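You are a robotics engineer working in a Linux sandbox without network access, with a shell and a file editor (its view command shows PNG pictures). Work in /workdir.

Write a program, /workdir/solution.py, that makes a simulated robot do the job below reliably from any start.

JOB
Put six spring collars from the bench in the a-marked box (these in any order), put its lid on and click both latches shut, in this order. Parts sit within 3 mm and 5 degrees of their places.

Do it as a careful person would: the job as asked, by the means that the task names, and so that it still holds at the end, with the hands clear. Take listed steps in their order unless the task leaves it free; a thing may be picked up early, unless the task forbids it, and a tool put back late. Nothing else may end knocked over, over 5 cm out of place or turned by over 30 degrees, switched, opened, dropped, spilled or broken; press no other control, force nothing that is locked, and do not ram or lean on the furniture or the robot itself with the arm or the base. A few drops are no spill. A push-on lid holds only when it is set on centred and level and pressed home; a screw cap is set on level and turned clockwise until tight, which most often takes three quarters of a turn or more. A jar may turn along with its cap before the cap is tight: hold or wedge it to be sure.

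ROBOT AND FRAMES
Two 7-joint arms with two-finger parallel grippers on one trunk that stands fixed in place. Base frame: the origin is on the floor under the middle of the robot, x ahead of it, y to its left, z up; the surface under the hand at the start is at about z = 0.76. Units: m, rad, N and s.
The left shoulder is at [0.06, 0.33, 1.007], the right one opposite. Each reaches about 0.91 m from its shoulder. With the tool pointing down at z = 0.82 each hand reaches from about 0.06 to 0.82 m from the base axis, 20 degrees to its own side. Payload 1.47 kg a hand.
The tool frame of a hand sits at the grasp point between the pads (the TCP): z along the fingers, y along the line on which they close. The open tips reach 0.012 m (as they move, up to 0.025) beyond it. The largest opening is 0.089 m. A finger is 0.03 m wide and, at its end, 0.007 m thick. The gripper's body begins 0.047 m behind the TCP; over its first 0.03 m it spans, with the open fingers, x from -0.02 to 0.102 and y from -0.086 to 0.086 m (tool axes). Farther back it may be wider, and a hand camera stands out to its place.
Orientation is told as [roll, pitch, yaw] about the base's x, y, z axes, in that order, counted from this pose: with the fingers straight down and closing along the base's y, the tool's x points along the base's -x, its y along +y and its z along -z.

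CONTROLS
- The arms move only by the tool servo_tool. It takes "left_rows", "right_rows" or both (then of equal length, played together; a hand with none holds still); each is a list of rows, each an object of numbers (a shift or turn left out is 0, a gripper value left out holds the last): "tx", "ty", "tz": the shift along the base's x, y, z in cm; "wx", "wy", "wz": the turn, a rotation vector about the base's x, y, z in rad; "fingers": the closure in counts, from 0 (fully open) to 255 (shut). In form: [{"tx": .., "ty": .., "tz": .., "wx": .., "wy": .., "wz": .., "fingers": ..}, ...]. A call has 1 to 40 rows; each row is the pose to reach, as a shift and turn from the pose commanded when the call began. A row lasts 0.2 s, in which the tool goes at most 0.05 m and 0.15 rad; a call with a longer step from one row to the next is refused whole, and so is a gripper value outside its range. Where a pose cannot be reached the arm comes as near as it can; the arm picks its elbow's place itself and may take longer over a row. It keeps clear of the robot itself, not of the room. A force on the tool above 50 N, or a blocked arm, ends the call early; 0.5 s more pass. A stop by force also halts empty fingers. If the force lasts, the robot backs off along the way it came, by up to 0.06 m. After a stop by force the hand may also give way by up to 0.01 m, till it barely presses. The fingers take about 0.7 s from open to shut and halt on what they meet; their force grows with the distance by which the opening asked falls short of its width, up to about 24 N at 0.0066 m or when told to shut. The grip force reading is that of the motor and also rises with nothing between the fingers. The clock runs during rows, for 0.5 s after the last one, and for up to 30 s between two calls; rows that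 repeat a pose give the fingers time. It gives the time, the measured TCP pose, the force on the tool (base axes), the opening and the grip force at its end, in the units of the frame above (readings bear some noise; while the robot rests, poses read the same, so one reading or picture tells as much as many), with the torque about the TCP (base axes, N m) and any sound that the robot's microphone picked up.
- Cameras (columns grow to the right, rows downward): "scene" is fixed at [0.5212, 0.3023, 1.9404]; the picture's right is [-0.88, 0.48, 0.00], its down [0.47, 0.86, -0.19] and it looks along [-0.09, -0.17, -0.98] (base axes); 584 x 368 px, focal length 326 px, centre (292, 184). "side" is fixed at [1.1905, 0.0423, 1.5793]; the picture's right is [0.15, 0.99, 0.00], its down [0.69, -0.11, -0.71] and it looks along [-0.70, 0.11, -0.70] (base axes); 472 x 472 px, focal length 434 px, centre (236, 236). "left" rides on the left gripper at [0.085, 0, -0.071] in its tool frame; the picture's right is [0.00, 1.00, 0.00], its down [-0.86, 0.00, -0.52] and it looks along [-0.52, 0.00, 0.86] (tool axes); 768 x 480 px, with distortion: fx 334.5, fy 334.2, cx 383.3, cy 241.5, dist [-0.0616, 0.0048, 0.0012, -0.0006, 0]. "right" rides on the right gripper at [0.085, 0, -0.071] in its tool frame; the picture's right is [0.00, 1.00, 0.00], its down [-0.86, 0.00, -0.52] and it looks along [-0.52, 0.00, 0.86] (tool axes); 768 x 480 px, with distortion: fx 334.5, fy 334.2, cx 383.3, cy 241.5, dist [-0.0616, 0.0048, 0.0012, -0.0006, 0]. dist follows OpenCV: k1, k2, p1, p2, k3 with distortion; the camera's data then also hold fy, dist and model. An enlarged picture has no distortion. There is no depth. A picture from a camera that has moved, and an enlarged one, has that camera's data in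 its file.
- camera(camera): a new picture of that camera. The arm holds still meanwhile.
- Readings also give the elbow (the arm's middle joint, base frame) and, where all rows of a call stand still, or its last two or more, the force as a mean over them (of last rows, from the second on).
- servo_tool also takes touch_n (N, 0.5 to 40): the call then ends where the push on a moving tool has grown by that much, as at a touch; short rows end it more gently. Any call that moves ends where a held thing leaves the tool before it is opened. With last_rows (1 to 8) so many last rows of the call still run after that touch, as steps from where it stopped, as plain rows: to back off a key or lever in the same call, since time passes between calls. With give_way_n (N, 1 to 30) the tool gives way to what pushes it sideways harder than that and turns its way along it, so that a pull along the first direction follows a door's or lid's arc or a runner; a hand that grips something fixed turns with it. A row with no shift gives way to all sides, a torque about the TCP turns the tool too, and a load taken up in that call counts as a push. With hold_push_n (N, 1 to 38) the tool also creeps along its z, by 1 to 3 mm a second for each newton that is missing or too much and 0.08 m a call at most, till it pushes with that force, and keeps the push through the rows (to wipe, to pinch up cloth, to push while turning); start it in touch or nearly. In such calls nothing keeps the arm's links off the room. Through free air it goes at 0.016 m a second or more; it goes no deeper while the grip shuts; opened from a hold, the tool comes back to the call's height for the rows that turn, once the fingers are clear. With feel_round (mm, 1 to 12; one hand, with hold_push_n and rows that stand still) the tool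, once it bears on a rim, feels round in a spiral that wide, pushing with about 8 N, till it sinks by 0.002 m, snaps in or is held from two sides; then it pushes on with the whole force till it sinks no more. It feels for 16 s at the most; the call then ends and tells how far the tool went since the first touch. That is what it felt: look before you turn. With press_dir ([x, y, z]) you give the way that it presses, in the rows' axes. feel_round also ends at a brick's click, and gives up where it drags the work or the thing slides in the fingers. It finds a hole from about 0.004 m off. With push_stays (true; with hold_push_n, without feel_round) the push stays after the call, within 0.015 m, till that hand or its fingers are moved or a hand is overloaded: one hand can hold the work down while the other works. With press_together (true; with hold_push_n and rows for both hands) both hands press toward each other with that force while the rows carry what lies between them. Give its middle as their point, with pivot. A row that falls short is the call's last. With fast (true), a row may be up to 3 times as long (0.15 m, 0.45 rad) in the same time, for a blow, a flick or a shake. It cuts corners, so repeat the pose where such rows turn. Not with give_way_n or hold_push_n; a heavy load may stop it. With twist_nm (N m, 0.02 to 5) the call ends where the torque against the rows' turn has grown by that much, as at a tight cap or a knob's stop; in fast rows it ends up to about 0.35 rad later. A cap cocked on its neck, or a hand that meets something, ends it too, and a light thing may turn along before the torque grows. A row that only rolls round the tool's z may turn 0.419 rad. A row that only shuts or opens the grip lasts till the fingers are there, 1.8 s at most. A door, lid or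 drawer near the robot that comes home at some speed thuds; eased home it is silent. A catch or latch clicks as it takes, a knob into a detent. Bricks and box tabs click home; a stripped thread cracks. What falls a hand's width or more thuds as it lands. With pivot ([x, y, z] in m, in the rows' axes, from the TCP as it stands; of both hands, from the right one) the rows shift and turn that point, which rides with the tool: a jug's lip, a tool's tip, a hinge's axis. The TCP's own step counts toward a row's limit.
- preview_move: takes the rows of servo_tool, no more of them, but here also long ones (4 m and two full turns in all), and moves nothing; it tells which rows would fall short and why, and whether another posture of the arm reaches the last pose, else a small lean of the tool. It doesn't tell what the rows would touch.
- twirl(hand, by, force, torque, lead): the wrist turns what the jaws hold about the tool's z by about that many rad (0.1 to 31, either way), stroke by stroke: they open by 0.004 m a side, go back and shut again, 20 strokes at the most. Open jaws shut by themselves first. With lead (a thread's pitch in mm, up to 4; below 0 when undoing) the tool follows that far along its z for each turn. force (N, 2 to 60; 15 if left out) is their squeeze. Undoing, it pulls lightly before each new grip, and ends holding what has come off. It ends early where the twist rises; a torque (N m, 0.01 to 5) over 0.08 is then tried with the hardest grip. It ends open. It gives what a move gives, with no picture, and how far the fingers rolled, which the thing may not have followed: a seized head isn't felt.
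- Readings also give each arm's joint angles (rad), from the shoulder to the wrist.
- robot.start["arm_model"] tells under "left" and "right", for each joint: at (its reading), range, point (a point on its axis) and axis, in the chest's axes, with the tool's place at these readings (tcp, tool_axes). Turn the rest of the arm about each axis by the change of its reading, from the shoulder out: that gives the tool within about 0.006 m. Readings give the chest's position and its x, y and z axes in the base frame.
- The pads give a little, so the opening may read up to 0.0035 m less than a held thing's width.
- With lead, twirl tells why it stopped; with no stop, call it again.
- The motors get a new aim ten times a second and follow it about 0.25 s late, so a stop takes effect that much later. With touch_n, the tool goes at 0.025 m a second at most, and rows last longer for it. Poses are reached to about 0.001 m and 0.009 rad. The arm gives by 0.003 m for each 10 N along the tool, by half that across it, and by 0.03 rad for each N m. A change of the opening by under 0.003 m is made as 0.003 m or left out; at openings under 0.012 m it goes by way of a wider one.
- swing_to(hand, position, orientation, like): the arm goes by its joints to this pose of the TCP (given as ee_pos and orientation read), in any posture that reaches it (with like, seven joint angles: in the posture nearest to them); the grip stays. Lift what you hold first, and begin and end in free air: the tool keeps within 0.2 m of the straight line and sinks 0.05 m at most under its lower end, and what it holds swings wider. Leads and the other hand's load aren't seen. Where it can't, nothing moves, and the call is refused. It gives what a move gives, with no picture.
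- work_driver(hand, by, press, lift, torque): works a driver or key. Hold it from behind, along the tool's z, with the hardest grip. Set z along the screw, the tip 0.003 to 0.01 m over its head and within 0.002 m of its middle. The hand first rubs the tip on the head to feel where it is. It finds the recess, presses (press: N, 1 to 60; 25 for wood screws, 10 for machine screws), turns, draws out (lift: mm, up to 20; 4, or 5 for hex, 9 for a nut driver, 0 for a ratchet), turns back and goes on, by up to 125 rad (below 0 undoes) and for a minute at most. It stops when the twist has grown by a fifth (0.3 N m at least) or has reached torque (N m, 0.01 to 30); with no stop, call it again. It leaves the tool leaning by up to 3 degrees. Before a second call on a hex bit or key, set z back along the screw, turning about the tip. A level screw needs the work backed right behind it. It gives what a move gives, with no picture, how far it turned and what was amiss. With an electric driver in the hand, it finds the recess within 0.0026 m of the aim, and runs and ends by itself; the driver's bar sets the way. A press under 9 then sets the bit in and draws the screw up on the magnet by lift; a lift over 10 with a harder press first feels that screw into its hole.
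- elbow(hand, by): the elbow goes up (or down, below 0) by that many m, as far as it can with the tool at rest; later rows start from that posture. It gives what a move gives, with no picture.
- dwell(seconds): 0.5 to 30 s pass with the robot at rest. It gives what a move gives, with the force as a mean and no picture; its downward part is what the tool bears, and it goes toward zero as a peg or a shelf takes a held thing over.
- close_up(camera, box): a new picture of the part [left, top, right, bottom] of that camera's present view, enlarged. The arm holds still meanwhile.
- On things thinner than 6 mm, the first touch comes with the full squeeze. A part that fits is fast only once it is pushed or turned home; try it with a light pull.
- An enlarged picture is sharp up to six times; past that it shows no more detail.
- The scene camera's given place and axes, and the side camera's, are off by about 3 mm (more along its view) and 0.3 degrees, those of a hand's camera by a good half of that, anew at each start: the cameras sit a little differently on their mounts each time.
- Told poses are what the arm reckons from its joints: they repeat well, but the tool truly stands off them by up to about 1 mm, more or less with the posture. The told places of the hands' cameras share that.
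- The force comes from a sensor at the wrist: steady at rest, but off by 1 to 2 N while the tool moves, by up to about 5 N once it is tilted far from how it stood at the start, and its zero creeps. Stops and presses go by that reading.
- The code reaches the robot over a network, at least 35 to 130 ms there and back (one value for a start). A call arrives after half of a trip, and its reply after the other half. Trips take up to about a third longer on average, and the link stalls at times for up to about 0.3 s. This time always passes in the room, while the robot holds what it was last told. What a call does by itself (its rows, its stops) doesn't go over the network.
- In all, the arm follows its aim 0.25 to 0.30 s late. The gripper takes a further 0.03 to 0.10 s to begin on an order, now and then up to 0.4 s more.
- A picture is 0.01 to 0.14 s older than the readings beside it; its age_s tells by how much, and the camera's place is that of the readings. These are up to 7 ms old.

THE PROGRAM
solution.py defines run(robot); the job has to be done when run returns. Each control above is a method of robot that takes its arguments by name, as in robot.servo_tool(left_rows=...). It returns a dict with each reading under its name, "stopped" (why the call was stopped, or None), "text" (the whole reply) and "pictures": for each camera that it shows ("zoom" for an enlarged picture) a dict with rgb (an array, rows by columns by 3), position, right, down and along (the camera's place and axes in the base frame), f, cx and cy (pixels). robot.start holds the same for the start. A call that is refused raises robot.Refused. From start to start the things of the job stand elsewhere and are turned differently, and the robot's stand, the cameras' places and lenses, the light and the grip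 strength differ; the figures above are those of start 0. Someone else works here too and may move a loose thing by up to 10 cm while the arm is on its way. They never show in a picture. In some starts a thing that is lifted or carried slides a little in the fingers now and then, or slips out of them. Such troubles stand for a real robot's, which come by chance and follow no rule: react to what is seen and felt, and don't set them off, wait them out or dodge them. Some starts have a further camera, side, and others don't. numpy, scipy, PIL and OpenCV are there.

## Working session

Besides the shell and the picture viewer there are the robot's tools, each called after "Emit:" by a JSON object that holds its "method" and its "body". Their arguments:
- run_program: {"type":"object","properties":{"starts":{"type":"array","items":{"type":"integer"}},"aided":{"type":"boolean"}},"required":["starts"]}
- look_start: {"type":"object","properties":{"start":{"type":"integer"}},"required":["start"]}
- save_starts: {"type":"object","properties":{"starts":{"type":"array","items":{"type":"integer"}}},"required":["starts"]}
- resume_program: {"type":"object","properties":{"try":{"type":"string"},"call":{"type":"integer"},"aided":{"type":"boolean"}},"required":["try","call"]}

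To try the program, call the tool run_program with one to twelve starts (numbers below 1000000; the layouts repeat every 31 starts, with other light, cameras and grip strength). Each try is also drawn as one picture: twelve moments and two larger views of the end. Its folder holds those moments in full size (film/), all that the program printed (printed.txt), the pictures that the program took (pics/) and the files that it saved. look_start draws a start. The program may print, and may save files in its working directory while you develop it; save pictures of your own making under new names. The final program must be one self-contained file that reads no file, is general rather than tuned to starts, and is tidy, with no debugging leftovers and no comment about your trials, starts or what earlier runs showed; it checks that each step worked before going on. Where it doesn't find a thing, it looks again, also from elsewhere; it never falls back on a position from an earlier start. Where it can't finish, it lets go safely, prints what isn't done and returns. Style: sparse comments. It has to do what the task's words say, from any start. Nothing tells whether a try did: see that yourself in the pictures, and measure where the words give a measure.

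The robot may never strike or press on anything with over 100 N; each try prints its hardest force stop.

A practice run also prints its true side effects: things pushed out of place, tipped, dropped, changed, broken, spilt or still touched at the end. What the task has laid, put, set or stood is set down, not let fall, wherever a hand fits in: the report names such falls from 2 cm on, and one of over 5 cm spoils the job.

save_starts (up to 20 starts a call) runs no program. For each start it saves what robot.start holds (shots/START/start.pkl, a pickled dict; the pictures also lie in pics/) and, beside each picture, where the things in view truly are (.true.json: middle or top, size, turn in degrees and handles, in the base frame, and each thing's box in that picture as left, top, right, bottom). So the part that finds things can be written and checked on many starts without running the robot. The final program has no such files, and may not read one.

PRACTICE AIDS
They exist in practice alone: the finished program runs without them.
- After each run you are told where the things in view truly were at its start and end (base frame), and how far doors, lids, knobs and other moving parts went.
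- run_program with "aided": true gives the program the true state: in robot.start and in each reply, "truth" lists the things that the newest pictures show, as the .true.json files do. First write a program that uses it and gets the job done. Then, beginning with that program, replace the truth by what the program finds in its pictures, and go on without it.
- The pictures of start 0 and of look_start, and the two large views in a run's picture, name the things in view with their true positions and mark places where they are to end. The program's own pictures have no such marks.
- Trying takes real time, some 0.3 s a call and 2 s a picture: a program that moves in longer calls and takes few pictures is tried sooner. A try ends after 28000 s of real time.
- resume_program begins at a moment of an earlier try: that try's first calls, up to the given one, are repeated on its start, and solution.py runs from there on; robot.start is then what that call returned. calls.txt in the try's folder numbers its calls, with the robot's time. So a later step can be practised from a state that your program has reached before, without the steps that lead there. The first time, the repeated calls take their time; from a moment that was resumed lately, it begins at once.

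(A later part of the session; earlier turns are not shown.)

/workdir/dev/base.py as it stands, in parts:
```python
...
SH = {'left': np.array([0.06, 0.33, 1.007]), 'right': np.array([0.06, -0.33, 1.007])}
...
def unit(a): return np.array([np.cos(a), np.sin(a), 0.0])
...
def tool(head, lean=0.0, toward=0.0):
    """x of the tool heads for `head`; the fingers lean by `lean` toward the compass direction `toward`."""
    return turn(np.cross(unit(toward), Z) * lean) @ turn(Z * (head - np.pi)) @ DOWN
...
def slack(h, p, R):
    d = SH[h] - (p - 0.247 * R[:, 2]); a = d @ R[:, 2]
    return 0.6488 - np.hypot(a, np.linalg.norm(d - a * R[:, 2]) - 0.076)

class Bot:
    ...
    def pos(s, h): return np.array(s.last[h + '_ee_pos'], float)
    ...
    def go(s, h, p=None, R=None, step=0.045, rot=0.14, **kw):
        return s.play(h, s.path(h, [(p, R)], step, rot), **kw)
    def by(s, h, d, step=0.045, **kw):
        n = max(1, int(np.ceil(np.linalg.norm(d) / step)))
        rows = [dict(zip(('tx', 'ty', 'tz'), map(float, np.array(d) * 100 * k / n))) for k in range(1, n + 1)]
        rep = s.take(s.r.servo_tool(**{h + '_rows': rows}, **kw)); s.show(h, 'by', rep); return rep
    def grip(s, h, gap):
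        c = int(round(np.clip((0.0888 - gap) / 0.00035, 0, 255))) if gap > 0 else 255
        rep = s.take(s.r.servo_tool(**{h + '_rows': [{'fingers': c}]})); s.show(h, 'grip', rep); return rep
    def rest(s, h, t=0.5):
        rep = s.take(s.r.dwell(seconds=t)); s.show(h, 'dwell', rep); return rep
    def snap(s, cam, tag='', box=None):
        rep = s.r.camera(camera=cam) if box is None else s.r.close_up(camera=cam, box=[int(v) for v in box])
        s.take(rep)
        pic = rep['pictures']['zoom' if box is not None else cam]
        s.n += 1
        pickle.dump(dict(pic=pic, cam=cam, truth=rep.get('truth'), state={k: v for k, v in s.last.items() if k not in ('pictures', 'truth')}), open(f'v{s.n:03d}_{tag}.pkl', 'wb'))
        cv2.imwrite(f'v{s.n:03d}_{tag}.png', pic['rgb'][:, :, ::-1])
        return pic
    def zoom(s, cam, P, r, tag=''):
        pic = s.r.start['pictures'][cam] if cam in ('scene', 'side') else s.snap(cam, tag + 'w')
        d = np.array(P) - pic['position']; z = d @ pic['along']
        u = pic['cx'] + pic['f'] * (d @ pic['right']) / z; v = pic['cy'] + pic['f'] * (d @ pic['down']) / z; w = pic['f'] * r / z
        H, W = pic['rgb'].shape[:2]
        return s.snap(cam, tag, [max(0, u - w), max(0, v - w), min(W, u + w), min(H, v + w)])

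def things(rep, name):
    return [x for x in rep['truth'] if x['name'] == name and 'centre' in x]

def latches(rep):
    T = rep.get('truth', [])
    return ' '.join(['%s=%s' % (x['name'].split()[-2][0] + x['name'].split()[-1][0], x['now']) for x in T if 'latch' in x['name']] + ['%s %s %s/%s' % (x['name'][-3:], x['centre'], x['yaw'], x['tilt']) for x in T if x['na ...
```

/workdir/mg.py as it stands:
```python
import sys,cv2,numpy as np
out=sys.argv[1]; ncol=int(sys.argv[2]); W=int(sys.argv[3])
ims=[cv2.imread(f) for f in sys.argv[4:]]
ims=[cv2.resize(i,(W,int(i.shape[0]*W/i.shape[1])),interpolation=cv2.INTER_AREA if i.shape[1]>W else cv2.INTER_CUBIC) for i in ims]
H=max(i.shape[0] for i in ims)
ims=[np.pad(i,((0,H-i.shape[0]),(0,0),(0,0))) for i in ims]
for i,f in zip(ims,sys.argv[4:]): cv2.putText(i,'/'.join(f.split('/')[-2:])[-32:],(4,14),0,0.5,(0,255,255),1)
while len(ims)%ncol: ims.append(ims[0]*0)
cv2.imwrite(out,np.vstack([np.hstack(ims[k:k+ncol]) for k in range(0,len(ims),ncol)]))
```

View /tmp/m1.png

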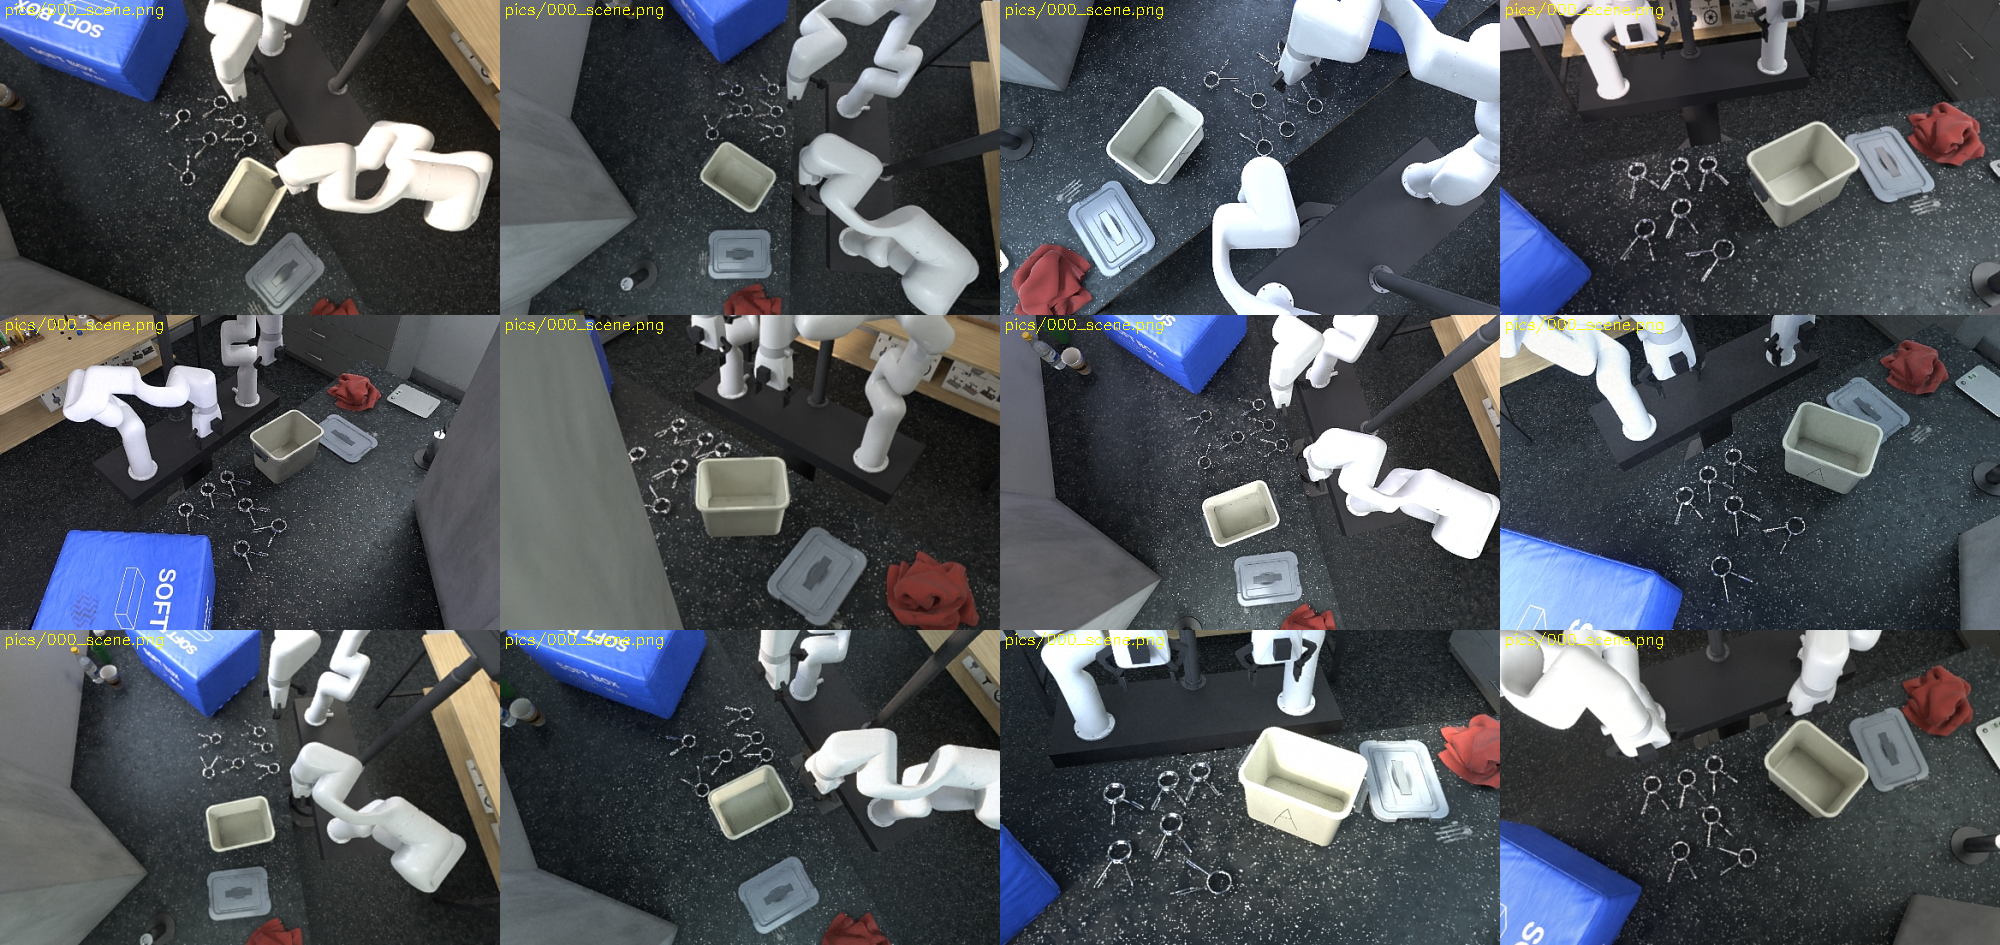

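View /tmp/m2.png

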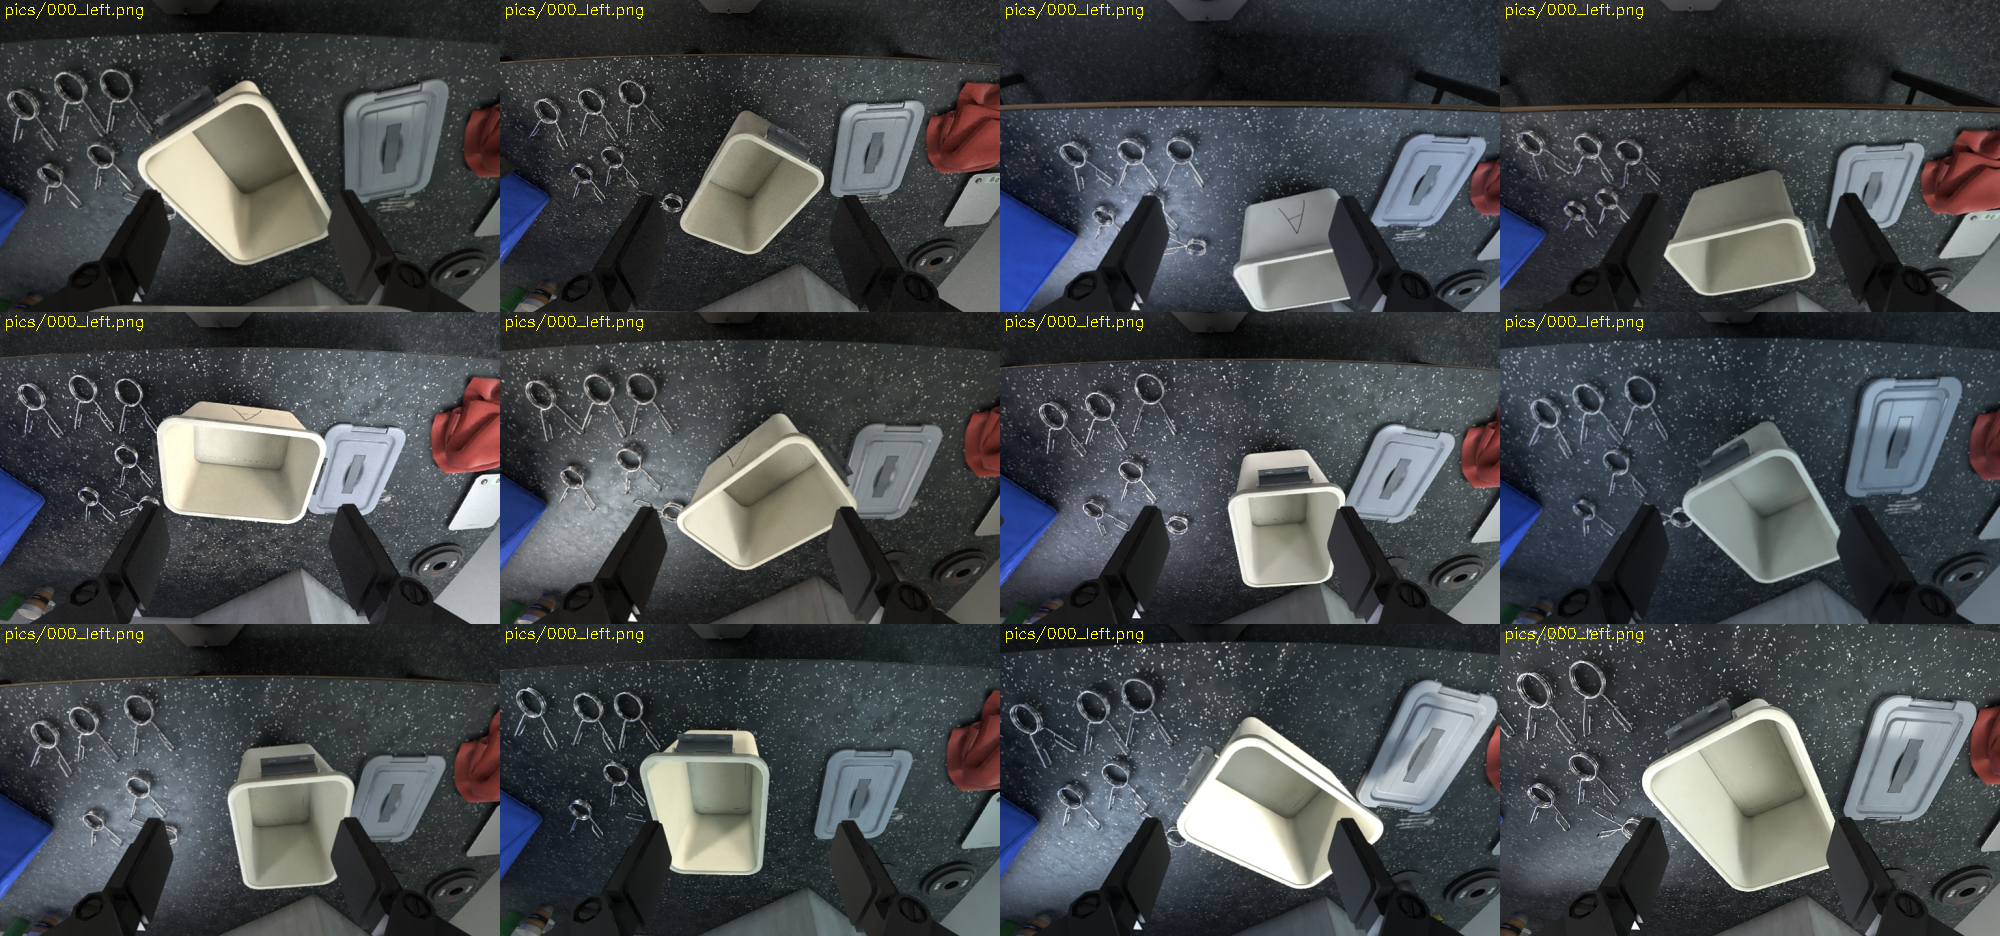

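```bash
cd /workdir && cat > dev/ex8.py <<'E'
def ring_of(t):
    a=np.radians(t['yaw']); c,s=np.cos(a),np.sin(a)
    return np.array([t['centre'][0]-0.033*c+0.008*s, t['centre'][1]-0.033*s-0.008*c,0]),a
def cols(b): return [(x['centre'],x['yaw'],x['tilt'],x['foot_top_z']) for x in things(b.last,'spring collar')]
def run(robot):
    b = Bot(robot); L = 'left'; Rr = 'right'; b.verbose = 1
    box = things(robot.start, 'A-marked box')[0]
    B = np.array([*box['centre'][:2], 0]); by = np.radians(box['yaw'])
    C = sorted([ring_of(t) for t in things(robot.start, 'spring collar')], key=lambda c: np.linalg.norm(c[0] - SH[L] * [1, 1, 0]))
    print(C, B, by)
    print(robot.preview_move(left_rows=[dict(tx=20, tz=-10), dict(tx=70, tz=-10), dict(tx=20, wz=-1.0)])['text'])
    b.go(Rr, [0.27, -0.5, 1.12], None)
    lean = np.radians(12)
    for k, (c, a) in enumerate(C[:4]):
        R = tool(a, lean, a + np.pi)
        side = 1 if k % 2 == 0 else -1
        tip = c + side * 0.0245 * R[:, 1] + Z * 0.767
        g = tip - 0.0245 * R[:, 2]
        print('slack', slack(L, g, R))
        b.go(L, [g[0], g[1], max(1.0, b.pos(L)[2])], R, fingers=157)
        b.go(L, g + Z * 0.10, R); b.snap(L, 'hover')
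        b.go(L, g + Z * 0.03, R); b.go(L, g + Z * 0.03, R); b.snap(L, 'low')
        b.go(L, g, R, step=0.005, touch_n=3); b.rest(L)
        b.snap(L, 'down')
        b.grip(L, 0.0); print(b.last['left_grip_force'], b.last['left_ft_torque'])
        b.by(L, [0, 0, 0.06], step=0.02); b.rest(L); print(b.last['left_ft_torque'])
        b.snap(L, 'held'); print(cols(b))
        b.zoom('scene', g, 0.15, 'sc')
        hd = by + (0 if k % 2 == 0 else np.pi)
        hd += np.radians(4) * -side
        R2 = tool(hd, lean, hd + np.pi)
        coil = B - 0.068 * unit(by + (0 if k % 2 == 0 else np.pi)) - side * 0.02 * tool(hd)[:, 1]
        g2 = coil + side * 0.0245 * R2[:, 1] + Z * 0.770 - 0.0245 * R2[:, 2]
        b.go(L, [g[0], g[1], 1.0], R)
        b.go(L, [g2[0], g2[1], 1.0], R2); b.go(L, [g2[0], g2[1], 1.0], R2)
        b.snap(L, 'over'); print(cols(b))
        b.go(L, g2 + Z * (0.02 + 0.025 * (k // 2)), R2, step=0.02); b.rest(L)
        b.snap(L, 'in')
        b.by(L, [0, 0, -0.05], step=0.002, touch_n=2); b.rest(L)
        b.grip(L, 0.022); b.rest(L)
        b.snap(L, 'free'); print(cols(b))
        b.by(L, [0, 0, 0.04], step=0.01)
        b.go(L, [g2[0], g2[1], 1.0], R2)
        b.snap(L, 'out'); print(cols(b), latches(b.last))
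E
cat dev/base.py dev/ex8.py > solution.py
```

```text
(no output)
```

Emit:
{"method": "run_program", "body": {"starts": [8], "aided": true}}

```text
start 8: the program ran to its end; ended at 138 s after 121 calls; force stops 0; side effects: none; picture: runs/010_start8/film.png
truly, at the start (base frame, m): spring collar middle [0.394, -0.006, 0.771], turned 8.0 degrees; A-marked box top [0.518, 0.28, 0.763], turned 89.0 degrees; spring collar middle [0.481, -0.245, 0.771], turned -12.0 degrees; spring collar middle [0.41, -0.114, 0.771], turned 0.0 degrees; spring collar middle [0.565, -0.041, 0.771], turned -3.0 degrees; spring collar middle [0.702, -0.054, 0.771], turned -99.0 degrees; spring collar middle [0.65, -0.248, 0.771], turned -24.0 degrees; A-marked box middle [0.518, 0.28, 0.848], turned 89.0 degrees; A-marked box lid middle [0.474, 0.563, 0.768], turned 6.0 degrees; collar grip middle [0.39, -0.128, 0.775], turned to -0.0 degrees (shut 0.0, open 40.0); A-marked box front latch middle [0.515, 0.139, 0.911], turned to 165.0 degrees (shut 0.0, open 165.0); collar grip middle [0.377, -0.023, 0.775], turned to -0.0 degrees (shut 0.0, open 40.0); grey latch tongue middle [0.515, 0.129, 0.904], turned to 0.0 degrees (shut 0.0, open 20.0); collar grip middle [0.459, -0.255, 0.775], turned to -0.0 degrees (shut 0.0, open 40.0); collar grip middle [0.545, -0.054, 0.775], turned to -0.0 degrees (shut 0.0, open 40.0); A-marked box rear latch middle [0.52, 0.42, 0.911], turned to 165.0 degrees (shut 0.0, open 165.0)
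truly, at the end (base frame, m): spring collar middle [0.502, 0.361, 0.774], turned 78.0 degrees; A-marked box top [0.531, 0.387, 0.763], turned 84.0 degrees; spring collar middle [0.53, 0.432, 0.786], turned -82.0 degrees; spring collar middle [0.498, 0.368, 0.799], turned 91.0 degrees; spring collar middle [0.519, 0.307, 0.847], turned -68.0 degrees; spring collar middle [0.702, -0.054, 0.771], turned -99.0 degrees; spring collar middle [0.65, -0.248, 0.771], turned -24.0 degrees; A-marked box middle [0.531, 0.387, 0.848], turned 84.0 degrees; A-marked box lid middle [0.473, 0.61, 0.768], turned 10.0 degrees; A-marked box front latch middle [0.516, 0.247, 0.911], turned to 165.0 degrees (shut 0.0, open 165.0); grey latch tongue middle [0.515, 0.238, 0.904], turned to 0.0 degrees (shut 0.0, open 20.0); collar grip middle [0.503, 0.323, 0.839], turned to -0.0 degrees (shut 0.0, open 40.0); collar grip middle [0.513, 0.349, 0.802], turned to -0.0 degrees (shut 0.0, open 40.0); A-marked box rear latch middle [0.546, 0.527, 0.911], turned to 165.0 degrees (shut 0.0, open 165.0); grey latch tongue middle [0.547, 0.537, 0.904], turned to 0.0 degrees (shut 0.0, open 20.0); collar grip middle [0.512, 0.339, 0.778], turned to -0.0 degrees (shut 0.0, open 40.0)
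truly, parts that move: collar grip turns from 0 (shut) to 40 (open) degrees: -0 at the start, -0 to -0 on the way, -0 at the end; A-marked box front latch turns from 0 (shut) to 165 (open) degrees: 165 at the start, 165 to 165 on the way, 165 at the end; collar grip turns from 0 (shut) to 40 (open) degrees: -0 at the start, -0 to -0 on the way, -0 at the end; grey latch tongue turns from 0 (shut) to 20 (open) degrees: 0 at the start, 0 to 0 on the way, 0 at the end; collar grip turns from 0 (shut) to 40 (open) degrees: -0 at the start, -0 to -0 on the way, -0 at the end; collar grip turns from 0 (shut) to 40 (open) degrees: -0 at the start, -0 to -0 on the way, -0 at the end; A-marked box rear latch turns from 0 (shut) to 165 (open) degrees: 165 at the start, 165 to 165 on the way, 165 at the end; grey latch tongue turns from 0 (shut) to 20 (open) degrees: 0 at the start, 0 to 0 on the way, 0 at the end
.2207  0.85  ] F [-0.6, 0.4, -1.6] gap 0.0109   
121.3 dwell l [ 0.4565 -0.2208  0.8501] F [-0.5, 0.4, -1.7] gap 0.0109   
[-0.04, -0.04, 0.0]
[([0.491, 0.249, 0.774], 85.0, 0, [0.763, 0.786]), ([0.512, 0.315, 0.787], -78.0, 16, [0.761, 0.813]), ([0.486, 0.251, 0.798], 97.0, 4, [0.782, 0.813]), ([0.482, -0.242, 0.831], -10.0, 0, [0.819, 0.843]), ([0.702, -0.054, 0.771], -99.0, 0, [0.759, 0.783]), ([0.65, -0.248, 0.771], -24.0, 0, [0.759, 0.783])]
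122.5 go l [ 0.4565 -0.2208  0.8501] F [-0.5, 0.6, -1.6] gap 0.0109  ['left hand out of reach, approached as far as the arm can: row 1 (row 1: the arm is stretched; short by 0.038 m and 0.0 rad)'] 
   short of [ 0.4571 -0.2231  1.    ]
126.2 go l [0.5235 0.3424 0.9999] F [0.4, -0.4, -1.2] gap 0.0099   
127.0 go l [0.5234 0.3436 0.9997] F [0.1, 0.0, -1.2] gap 0.0099   
[([0.502, 0.36, 0.774], 78.0, 0, [0.763, 0.786]), ([0.53, 0.431, 0.786], -82.0, 15, [0.761, 0.812]), ([0.5, 0.368, 0.798], 95.0, 5, [0.782, 0.814]), ([0.51, 0.313, 0.981], -83.0, 4, [0.965, 0.998]), ([0.702, -0.054, 0.771], -99.0, 0, [0.759, 0.783]), ([0.65, -0.248, 0.771], -24.0, 0, [0.759, 0.783])]
129.6 go l [0.534  0.3332 0.8657] F [-7.8, -8.9, 38.7] gap 0.0051   
   short of [0.5239 0.3431 0.839 ]
130.7 dwell l [0.534  0.3332 0.8656] F [-8.0, -9.5, 38.7] gap 0.0051   
131.9 by l [0.5346 0.3336 0.865 ] F [-0.4, -0.8, 1.3] gap 0.0051 stopped in row 2 (left hand): the force on the tool changed by as much as w  
133.0 dwell l [0.5346 0.3336 0.865 ] F [-0.1, -1.1, 0.3] gap 0.0051   
134.1 grip l [0.5347 0.3335 0.8652] F [-0.2, -0.7, 0.5] gap 0.0221   
135.2 dwell l [0.5347 0.3335 0.8652] F [0.0, -0.7, 0.5] gap 0.0221   
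[([0.502, 0.361, 0.774], 78.0, 0, [0.762, 0.786]), ([0.53, 0.432, 0.786], -82.0, 15, [0.761, 0.812]), ([0.498, 0.368, 0.799], 91.0, 7, [0.778, 0.819]), ([0.519, 0.307, 0.847], -68.0, 58, [0.779, 0.915]), ([0.702, -0.054, 0.771], -99.0, 0, [0.759, 0.783]), ([0.65, -0.248, 0.771], -24.0, 0, [0.759, 0.783])]
136.8 by l [0.535  0.3341 0.9046] F [0.4, -0.2, -0.2] gap 0.0221   
138.1 go l [0.5235 0.3426 0.9999] F [0.2, 0.5, -0.6] gap 0.0221   
[([0.502, 0.361, 0.774], 78.0, 0, [0.763, 0.786]), ([0.53, 0.432, 0.786], -82.0, 15, [0.761, 0.812]), ([0.498, 0.368, 0.799], 91.0, 7, [0.778, 0.819]), ([0.519, 0.307, 0.847], -68.0, 58, [0.779, 0.916]), ([0.702, -0.054, 0.771], -99.0, 0, [0.759, 0.783]), ([0.65, -0.248, 0.771], -24.0, 0, [0.759, 0.783])] fl=165.0 lt=0.0 rl=165.0 lt=0.0 box [0.531, 0.387, 0.848] 84.0/0 lid [0.473, 0.61, 0.768] 10.0/0
```

```bash
cd /workdir && cut -c1-330 runs/010_start8/printed.txt | head -110; python3 mg.py /tmp/m1.png 4 480 $(ls runs/010_start8/v*.png | head -20)
```

```text
[(array([ 0.36243454, -0.01851486,  0.        ]), np.float64(0.13962634015954636)), (array([ 0.377, -0.122,  0.   ]), np.float64(0.0)), (array([ 0.53162654, -0.04726195,  0.        ]), np.float64(-0.05235987755982989)), (array([ 0.44705784, -0.2459641 ,  0.        ]), np.float64(-0.20943951023931956)), (array([ 0.69926083, -0.02
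left hand would fall short: row 2, 3 (row 2: joint 1 at its end (1 is at the shoulder); short by 0.33 m and 0.0 rad; another posture of the arm reaches the last pose)
  4.3 go r [ 0.3338 -0.2655  1.1011] F [0.1, -0.3, 0.3] gap 0.0888   
  8.6 go r [ 0.2909 -0.4223  1.1148] F [0.5, 0.1, -0.2] gap 0.0888   
 11.1 go r [ 0.2703 -0.5005  1.1202] F [0.0, 0.1, 0.3] gap 0.0888   
slack 0.208990608060797
 15.5 go l [0.3619 0.0114 1.1628] F [-0.8, 0.4, -0.4] gap 0.0339   
 17.1 go l [ 0.3712 -0.0426  1.1619] F [-0.6, 1.0, -0.3] gap 0.0339   
 19.2 go l [ 0.371  -0.0418  0.8912] F [-0.6, 0.6, -0.3] gap 0.0339   
 20.4 go l [ 0.3707 -0.0422  0.8206] F [-0.5, 0.5, -0.2] gap 0.0339   
 21.2 go l [ 0.3706 -0.0422  0.8212] F [-0.6, 0.6, -0.5] gap 0.0339   
 23.4 go l [ 0.3713 -0.0418  0.7904] F [-0.8, 0.6, -0.4] gap 0.0339   
 24.5 dwell l [ 0.3713 -0.042   0.7908] F [-0.8, 0.6, -0.4] gap 0.0339   
 25.7 grip l [ 0.3717 -0.0424  0.7913] F [-0.7, -0.5, 0.3] gap 0.0115   
27.8 [-0.17, -0.23, -0.08]
 27.0 by l [ 0.3711 -0.0412  0.8509] F [-0.8, 0.6, -1.4] gap 0.0109   
 28.1 dwell l [ 0.3712 -0.0416  0.8511] F [-0.8, 0.6, -1.5] gap 0.0109   
[-0.13, -0.09, 0.02]
[([0.396, -0.006, 0.836], 5.0, 10, [0.818, 0.854]), ([0.481, -0.245, 0.771], -12.0, 0, [0.759, 0.783]), ([0.41, -0.114, 0.771], 0.0, 0, [0.759, 0.783]), ([0.565, -0.041, 0.771], -3.0, 0, [0.759, 0.783]), ([0.702, -0.054, 0.771], -99.0, 0, [0.759, 0.783]), ([0.65, -0.248, 0.771], -24.0, 0, [0.759, 0.783])]
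 30.0 go l [ 0.3705 -0.0421  1.0001] F [-0.7, 0.7, -1.4] gap 0.0109   
 32.6 go l [0.5224 0.217  0.9998] F [-0.4, -0.1, -1.2] gap 0.0109   
 33.5 go l [0.5215 0.2166 0.9998] F [-0.5, 0.0, -1.4] gap 0.0109   
[([0.493, 0.249, 0.985], 82.0, 11, [0.965, 1.004]), ([0.481, -0.245, 0.771], -12.0, 0, [0.759, 0.783]), ([0.41, -0.114, 0.771], 0.0, 0, [0.759, 0.783]), ([0.565, -0.041, 0.771], -3.0, 0, [0.759, 0.783]), ([0.702, -0.054, 0.771], -99.0, 0, [0.759, 0.783]), ([0.65, -0.248, 0.771], -24.0, 0, [0.759, 0.783])]
 36.3 go l [0.5222 0.2166 0.8146] F [-0.4, 0.0, -1.2] gap 0.0109   
 37.4 dwell l [0.5212 0.2166 0.8142] F [-0.4, 0.1, -1.4] gap 0.0109   
 40.0 by l [0.5217 0.2158 0.7993] F [-0.5, 0.0, -1.3] gap 0.0109 stopped in row 10 (left hand): the force on the tool changed by as much as   
 41.1 dwell l [0.5216 0.2163 0.7989] F [-0.4, 0.1, -0.9] gap 0.0109   
 42.2 grip l [0.5216 0.2163 0.799 ] F [-0.5, 0.1, -0.3] gap 0.0221   
 43.5 dwell l [0.5216 0.2163 0.799 ] F [-0.5, 0.2, -0.4] gap 0.0221   
[([0.492, 0.249, 0.774], 83.0, 0, [0.763, 0.786]), ([0.481, -0.245, 0.771], -12.0, 0, [0.759, 0.783]), ([0.41, -0.114, 0.771], 0.0, 0, [0.759, 0.783]), ([0.565, -0.041, 0.771], -3.0, 0, [0.759, 0.783]), ([0.702, -0.054, 0.771], -99.0, 0, [0.759, 0.783]), ([0.65, -0.248, 0.771], -24.0, 0, [0.759, 0.783])]
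 45.1 by l [0.5209 0.2166 0.839 ] F [-0.5, 0.1, -0.5] gap 0.0221   
 46.5 go l [0.5216 0.2167 1.0002] F [-0.6, 0.0, -0.5] gap 0.0221   
[([0.492, 0.249, 0.774], 83.0, 0, [0.763, 0.786]), ([0.481, -0.245, 0.771], -12.0, 0, [0.759, 0.783]), ([0.41, -0.114, 0.771], 0.0, 0, [0.759, 0.783]), ([0.565, -0.041, 0.771], -3.0, 0, [0.759, 0.783]), ([0.702, -0.054, 0.771], -99.0, 0, [0.759, 0.783]), ([0.65, -0.248, 0.771], -24.0, 0, [0.759, 0.783])] fl=165.0 lt=0.0 rl=165.0
slack 0.1551390887767516
 49.6 go l [ 0.3828 -0.0981  1.0005] F [-0.7, 0.8, -0.6] gap 0.0339   
 50.8 go l [ 0.3823 -0.0972  0.8908] F [-0.6, 0.7, -0.4] gap 0.0339   
 52.1 go l [ 0.3823 -0.0972  0.8209] F [-0.4, 0.8, -0.7] gap 0.0339   
 53.0 go l [ 0.3817 -0.0981  0.8204] F [-0.7, 0.7, -0.7] gap 0.0339   
 55.0 go l [ 0.382  -0.0974  0.7914] F [-0.6, 0.6, -0.6] gap 0.0339   
 56.1 dwell l [ 0.3821 -0.0974  0.7915] F [-0.7, 0.6, -0.5] gap 0.0339   
 57.2 grip l [ 0.3821 -0.0976  0.7919] F [-0.8, 0.4, 0.4] gap 0.0099   
27.5 [-0.17, -0.03, 0.01]
 58.5 by l [ 0.3821 -0.0968  0.8517] F [-0.9, 0.7, -1.9] gap 0.0099   
 59.6 dwell l [ 0.3823 -0.0972  0.8518] F [-0.9, 0.7, -1.6] gap 0.0099   
[-0.08, -0.09, 0.02]
[([0.492, 0.249, 0.774], 83.0, 0, [0.763, 0.786]), ([0.412, -0.112, 0.831], 6.0, 1, [0.818, 0.843]), ([0.481, -0.245, 0.771], -12.0, 0, [0.759, 0.783]), ([0.565, -0.041, 0.771], -3.0, 0, [0.759, 0.783]), ([0.702, -0.054, 0.771], -99.0, 0, [0.759, 0.783]), ([0.65, -0.248, 0.771], -24.0, 0, [0.759, 0.783])]
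 61.4 go l [ 0.3811 -0.0974  0.9991] F [-0.8, 0.8, -1.8] gap 0.0099   
 64.4 go l [0.5254 0.343  1.001 ] F [0.5, -0.5, -0.9] gap 0.0099   
 65.3 go l [0.5236 0.343  1.0001] F [0.3, 0.1, -0.9] gap 0.0099   
[([0.492, 0.249, 0.774], 83.0, 0, [0.763, 0.786]), ([0.51, 0.313, 0.979], -82.0, 2, [0.965, 0.992]), ([0.481, -0.245, 0.771], -12.0, 0, [0.759, 0.783]), ([0.565, -0.041, 0.771], -3.0, 0, [0.759, 0.783]), ([0.702, -0.054, 0.771], -99.0, 0, [0.759, 0.783]), ([0.65, -0.248, 0.771], -24.0, 0, [0.759, 0.783])]
 68.1 go l [0.5242 0.3438 0.8146] F [0.7, 0.5, 1.4] gap 0.0099   
 69.2 dwell l [0.5235 0.3436 0.8146] F [1.1, 0.5, 1.4] gap 0.0099   
 70.4 by l [0.5231 0.3433 0.8143] F [0.1, 0.2, -1.0] gap 0.0099 stopped in row 2 (left hand): the force on the tool changed by as much as w  
 71.5 dwell l [0.5238 0.3435 0.8145] F [0.2, 0.0, -1.0] gap 0.0099   
 72.6 grip l [0.5238 0.3434 0.8146] F [0.2, 0.1, 0.0] gap 0.0221   
 73.7 dwell l [0.5238 0.3435 0.8145] F [0.1, 0.0, 0.0] gap 0.0221   
[([0.491, 0.249, 0.774], 85.0, 0, [0.763, 0.786]), ([0.514, 0.314, 0.787], -81.0, 13, [0.76, 0.815]), ([0.481, -0.245, 0.771], -12.0, 0, [0.759, 0.783]), ([0.565, -0.041, 0.771], -3.0, 0, [0.759, 0.783]), ([0.702, -0.054, 0.771], -99.0, 0, [0.759, 0.783]), ([0.65, -0.248, 0.771], -24.0, 0, [0.759, 0.783])]
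 75.3 by l [0.5232 0.3429 0.8542] F [0.1, 0.1, -0.1] gap 0.0221   
 76.8 go l [0.5234 0.3431 1.0001] F [0.3, -0.1, -0.6] gap 0.0221   
[([0.491, 0.249, 0.774], 85.0, 0, [0.763, 0.786]), ([0.514, 0.314, 0.787], -81.0, 13, [0.76, 0.815]), ([0.481, -0.245, 0.771], -12.0, 0, [0.759, 0.783]), ([0.565, -0.041, 0.771], -3.0, 0, [0.759, 0.783]), ([0.702, -0.054, 0.771], -99.0, 0, [0.759, 0.783]), ([0.65, -0.248, 0.771], -24.0, 0, [0.759, 0.783])] rl=165.0 lt=0.0 fl=165
slack 0.058193929669393296
 79.8 go l [ 0.5364 -0.0718  0.9993] F [-0.5, 0.4, -1.4] gap 0.0339   
 81.1 go l [ 0.5358 -0.0719  0.8922] F [-0.8, 0.6, -0.1] gap 0.0339   
 82.3 go l [ 0.5353 -0.0722  0.8213] F [-0.6, 0.9, -0.2] gap 0.0339   
 83.1 go l [ 0.5352 -0.0718  0.8202] F [-0.8, 0.8, -0.6] gap 0.0339   
 85.1 go l [ 0.5348 -0.0719  0.7907] F [-0.7, 0.5, -0.5] gap 0.0339   
 86.3 dwell l [ 0.5348 -0.0719  0.7911] F [-0.7, 0.5, -0.5] gap 0.0339   
 87.7 grip l [ 0.5349 -0.0725  0.7919] F [-0.9, -0.6, 0.2] gap 0.0112   
27.6 [-0.21, -0.21, -0.1]
 88.9 by l [ 0.535 -0.072  0.852] F [-0.8, 0.5, -1.9] gap 0.0109   
 90.1 dwell l [ 0.5351 -0.0721  0.8512] F [-0.6, 0.6, -1.7] gap 0.0109   
[-0.11, -0.06, 0.01]
[([0.491, 0.249, 0.774], 85.0, 0, [0.763, 0.786]), ([0.514, 0.314, 0.787], -81.0, 13, [0.76, 0.815]), ([0.567, -0.041, 0.836], -4.0, 9, [0.818, 0.853]), ([0.481, -0.245, 0.771], -12.0, 0, [0.759, 0.783]), ([0.702, -0.054, 0.771], -99.0, 0, [0.759, 0.783]), ([0.65, -0.248, 0.771], -24.0, 0, [0.759, 0.783])]
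 92.0 go l [ 0.5354 -0.0721  1.0001] F [-0.8, 0.8, -1.6] gap 0.0109   
 95.0 go l [0.5213 0.2161 0.9992] F [-0.2, -0.2, -1.3] gap 0.0104   
 95.9 go l [0.5222 0.2176 1.0004] F [-0.5, 0.0, -1.3] gap 0.0104   
[([0.491, 0.249, 0.774], 85.0, 0, [0.763, 0.786]), ([0.514, 0.314, 0.787], -81.0, 13, [0.76, 0.815]), ([0.493, 0.25, 0.986], 84.0, 12, [0.967, 1.005]), ([0.481, -0.245, 0.771], -12.0, 0, [0.759, 0.783]), ([0.702, -0.054, 0.771], -99.0, 0, [0.759, 0.783]), ([0.65, -0.248, 0.771], -24.0, 0, [0.759, 0.783])]
 98.5 go l [0.5216 0.2166 0.8393] F [-0.1, 0.1, -1.0] gap 0.0109   
 99.7 dwell l [0.5214 0.2165 0.8396] F [-0.4, 0.0, -1.4] gap 0.0109   
100.8 by l [0.5217 0.2166 0.8391] F [-0.6, 0.0, -0.5] gap 0.0109 stopped in row 2 (left hand): the force on the tool changed by as much as w  
101.9 dwell l [0.5218 0.2166 0.8391] F [-0.6, 0.2, -0.5] gap 0.0109   
103.0 grip l [0.5218 0.2167 0.8392] F [-0.3, -0.1, -0.6] gap 0.0221   
104.1 dwell l [0.5218 0.2167 0.8391] F [-0.2, -0.2, -0.5] gap 0.0221   
[([0.491, 0.249, 0.774], 85.0, 0, [0.763, 0.786]), ([0.512, 0.315, 0.787], -78.0, 16, [0.761, 0.813]), ([0.486, 0.251, 0.798], 97.0, 4, [0.782, 0.813]), ([0.481, -0.245, 0.771], -12.0, 0, [0.759, 0.783]), ([0.702, -0.054, 0.771], -99.0, 0, [0.759, 0.783]), ([0.65, -0.248, 0.771], -24.0, 0, [0.759, 0.783])]
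105.7 by l [0.5213 0.2169 0.8797] F [-0.4, -0.2, -0.5] gap 0.0221   
107.0 go l [0.5218 0.2163 0.9995] F [-0.3, 0.1, -0.7] gap 0.0221   
[([0.491, 0.249, 0.774], 85.0, 0, [0.763, 0.786]), ([0.512, 0.315, 0.787], -78.0, 16, [0.761, 0.813]), ([0.486, 0.251, 0.798], 97.0, 4, [0.782, 0.813]), ([0.481, -0.245, 0.771], -12.0, 0, [0.759, 0.783]), ([0.702, -0.054, 0.771], -99.0, 0, [0.759, 0.783]), ([0.65, -0.248, 0.771], -24.0, 0, [0.759, 0.783])] fl=165.0 lt=0.0 rl=165
slack 0.003041958865446559
110.5 go l [ 0.4649 -0.1716  0.9996] F [-0.5, 0.7, -0.2] gap 0.0339  ['left hand out of reach, approached as far as the arm can: row 12 (row 12: the arm is stretched; short by 0.018 m and 0.07 rad)'] 
   short of [ 0.4571 -0.2231  1.    ]
111.6 go l [ 0.4585 -0.1998  0.9357] F [-0.6, 0.8, -0.7] gap 0.0339  ['left hand out of reach, approached as far as the arm can: row 2 (row 2: the arm is stretched; short by 0.01 m and 0.017 rad)'] 
   short of [ 0.4571 -0.2231  0.891 ]
113.0 go l [ 0.4574 -0.2227  0.8212] F [-0.7, 0.4, -0.3] gap 0.0339   
113.8 go l [ 0.4565 -0.224   0.8214] F [-0.8, 0.7, -0.8] gap 0.0339   
116.0 go l [ 0.457  -0.2229  0.7909] F [-0.4, 0.6, -0.6] gap 0.0339   
117.1 dwell l [ 0.457  -0.2228  0.7908] F [-0.4, 0.5, -0.7] gap 0.0339   
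118.5 grip l [ 0.4574 -0.2233  0.7906] F [-0.3, 0.7, -0.4] gap 0.0109   
28.1 [-0.16, -0.04, 0.06]
120.2 by l [ 0.4563 -0.2207  0.85  ] F [-0.6, 0.4, -1.6] gap 0.0109   
121.3 dwell l [ 0.4565 -0.2208  0.8501] F [-0.5, 0.4, -1.7] gap 0.0109   
[-0.04, -0.04, 0.0]
[([0.491, 0.249, 0.774], 85.0, 0, [0.763, 0.786]), ([0.512, 0.315, 0.787], -78.0, 16, [0.761, 0.813]), ([0.486, 0.251, 0.798], 97.0, 4, [0.782, 0.813]), ([0.482, -0.242, 0.831], -10.0, 0, [0.819, 0.843]), ([0.702, -0.054, 0.771], -99.0, 0, [0.759, 0.783]), ([0.65, -0.248, 0.771], -24.0, 0, [0.759, 0.783])]
122.5 go l [ 0.4565 -0.2208  0.8501] F [-0.5, 0.6, -1.6] gap 0.0109  ['left hand out of reach, approached as far as the arm can: row 1 (row 1: the arm is stretched; short by 0.038 m and 0.0 rad)'] 
   short of [ 0.4571 -0.2231  1.    ]
126.2 go l [0.5235 0.3424 0.9999] F [0.4, -0.4, -1.2] gap 0.0099   
127.0 go l [0.5234 0.3436 0.9997] F [0.1, 0.0, -1.2] gap 0.0099   
[([0.502, 0.36, 0.774], 78.0, 0, [0.763, 0.786]), ([0.53, 0.431, 0.786], -82.0, 15, [0.761, 0.812]), ([0.5, 0.368, 0.798], 95.0, 5, [0.782, 0.814]), ([0.51, 0.313, 0.981], -83.0, 4, [0.965, 0.998]), ([0.702, -0.054, 0.771], -99.0, 0, [0.759, 0.783]), ([0.65, -0.248, 0.771], -24.0, 0, [0.759, 0.783])]
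129.6 go l [0.534  0.3332 0.8657] F [-7.8, -8.9, 38.7] gap 0.0051   
   short of [0.5239 0.3431 0.839 ]
130.7 dwell l [0.534  0.3332 0.8656] F [-8.0, -9.5, 38.7] gap 0.0051   
```

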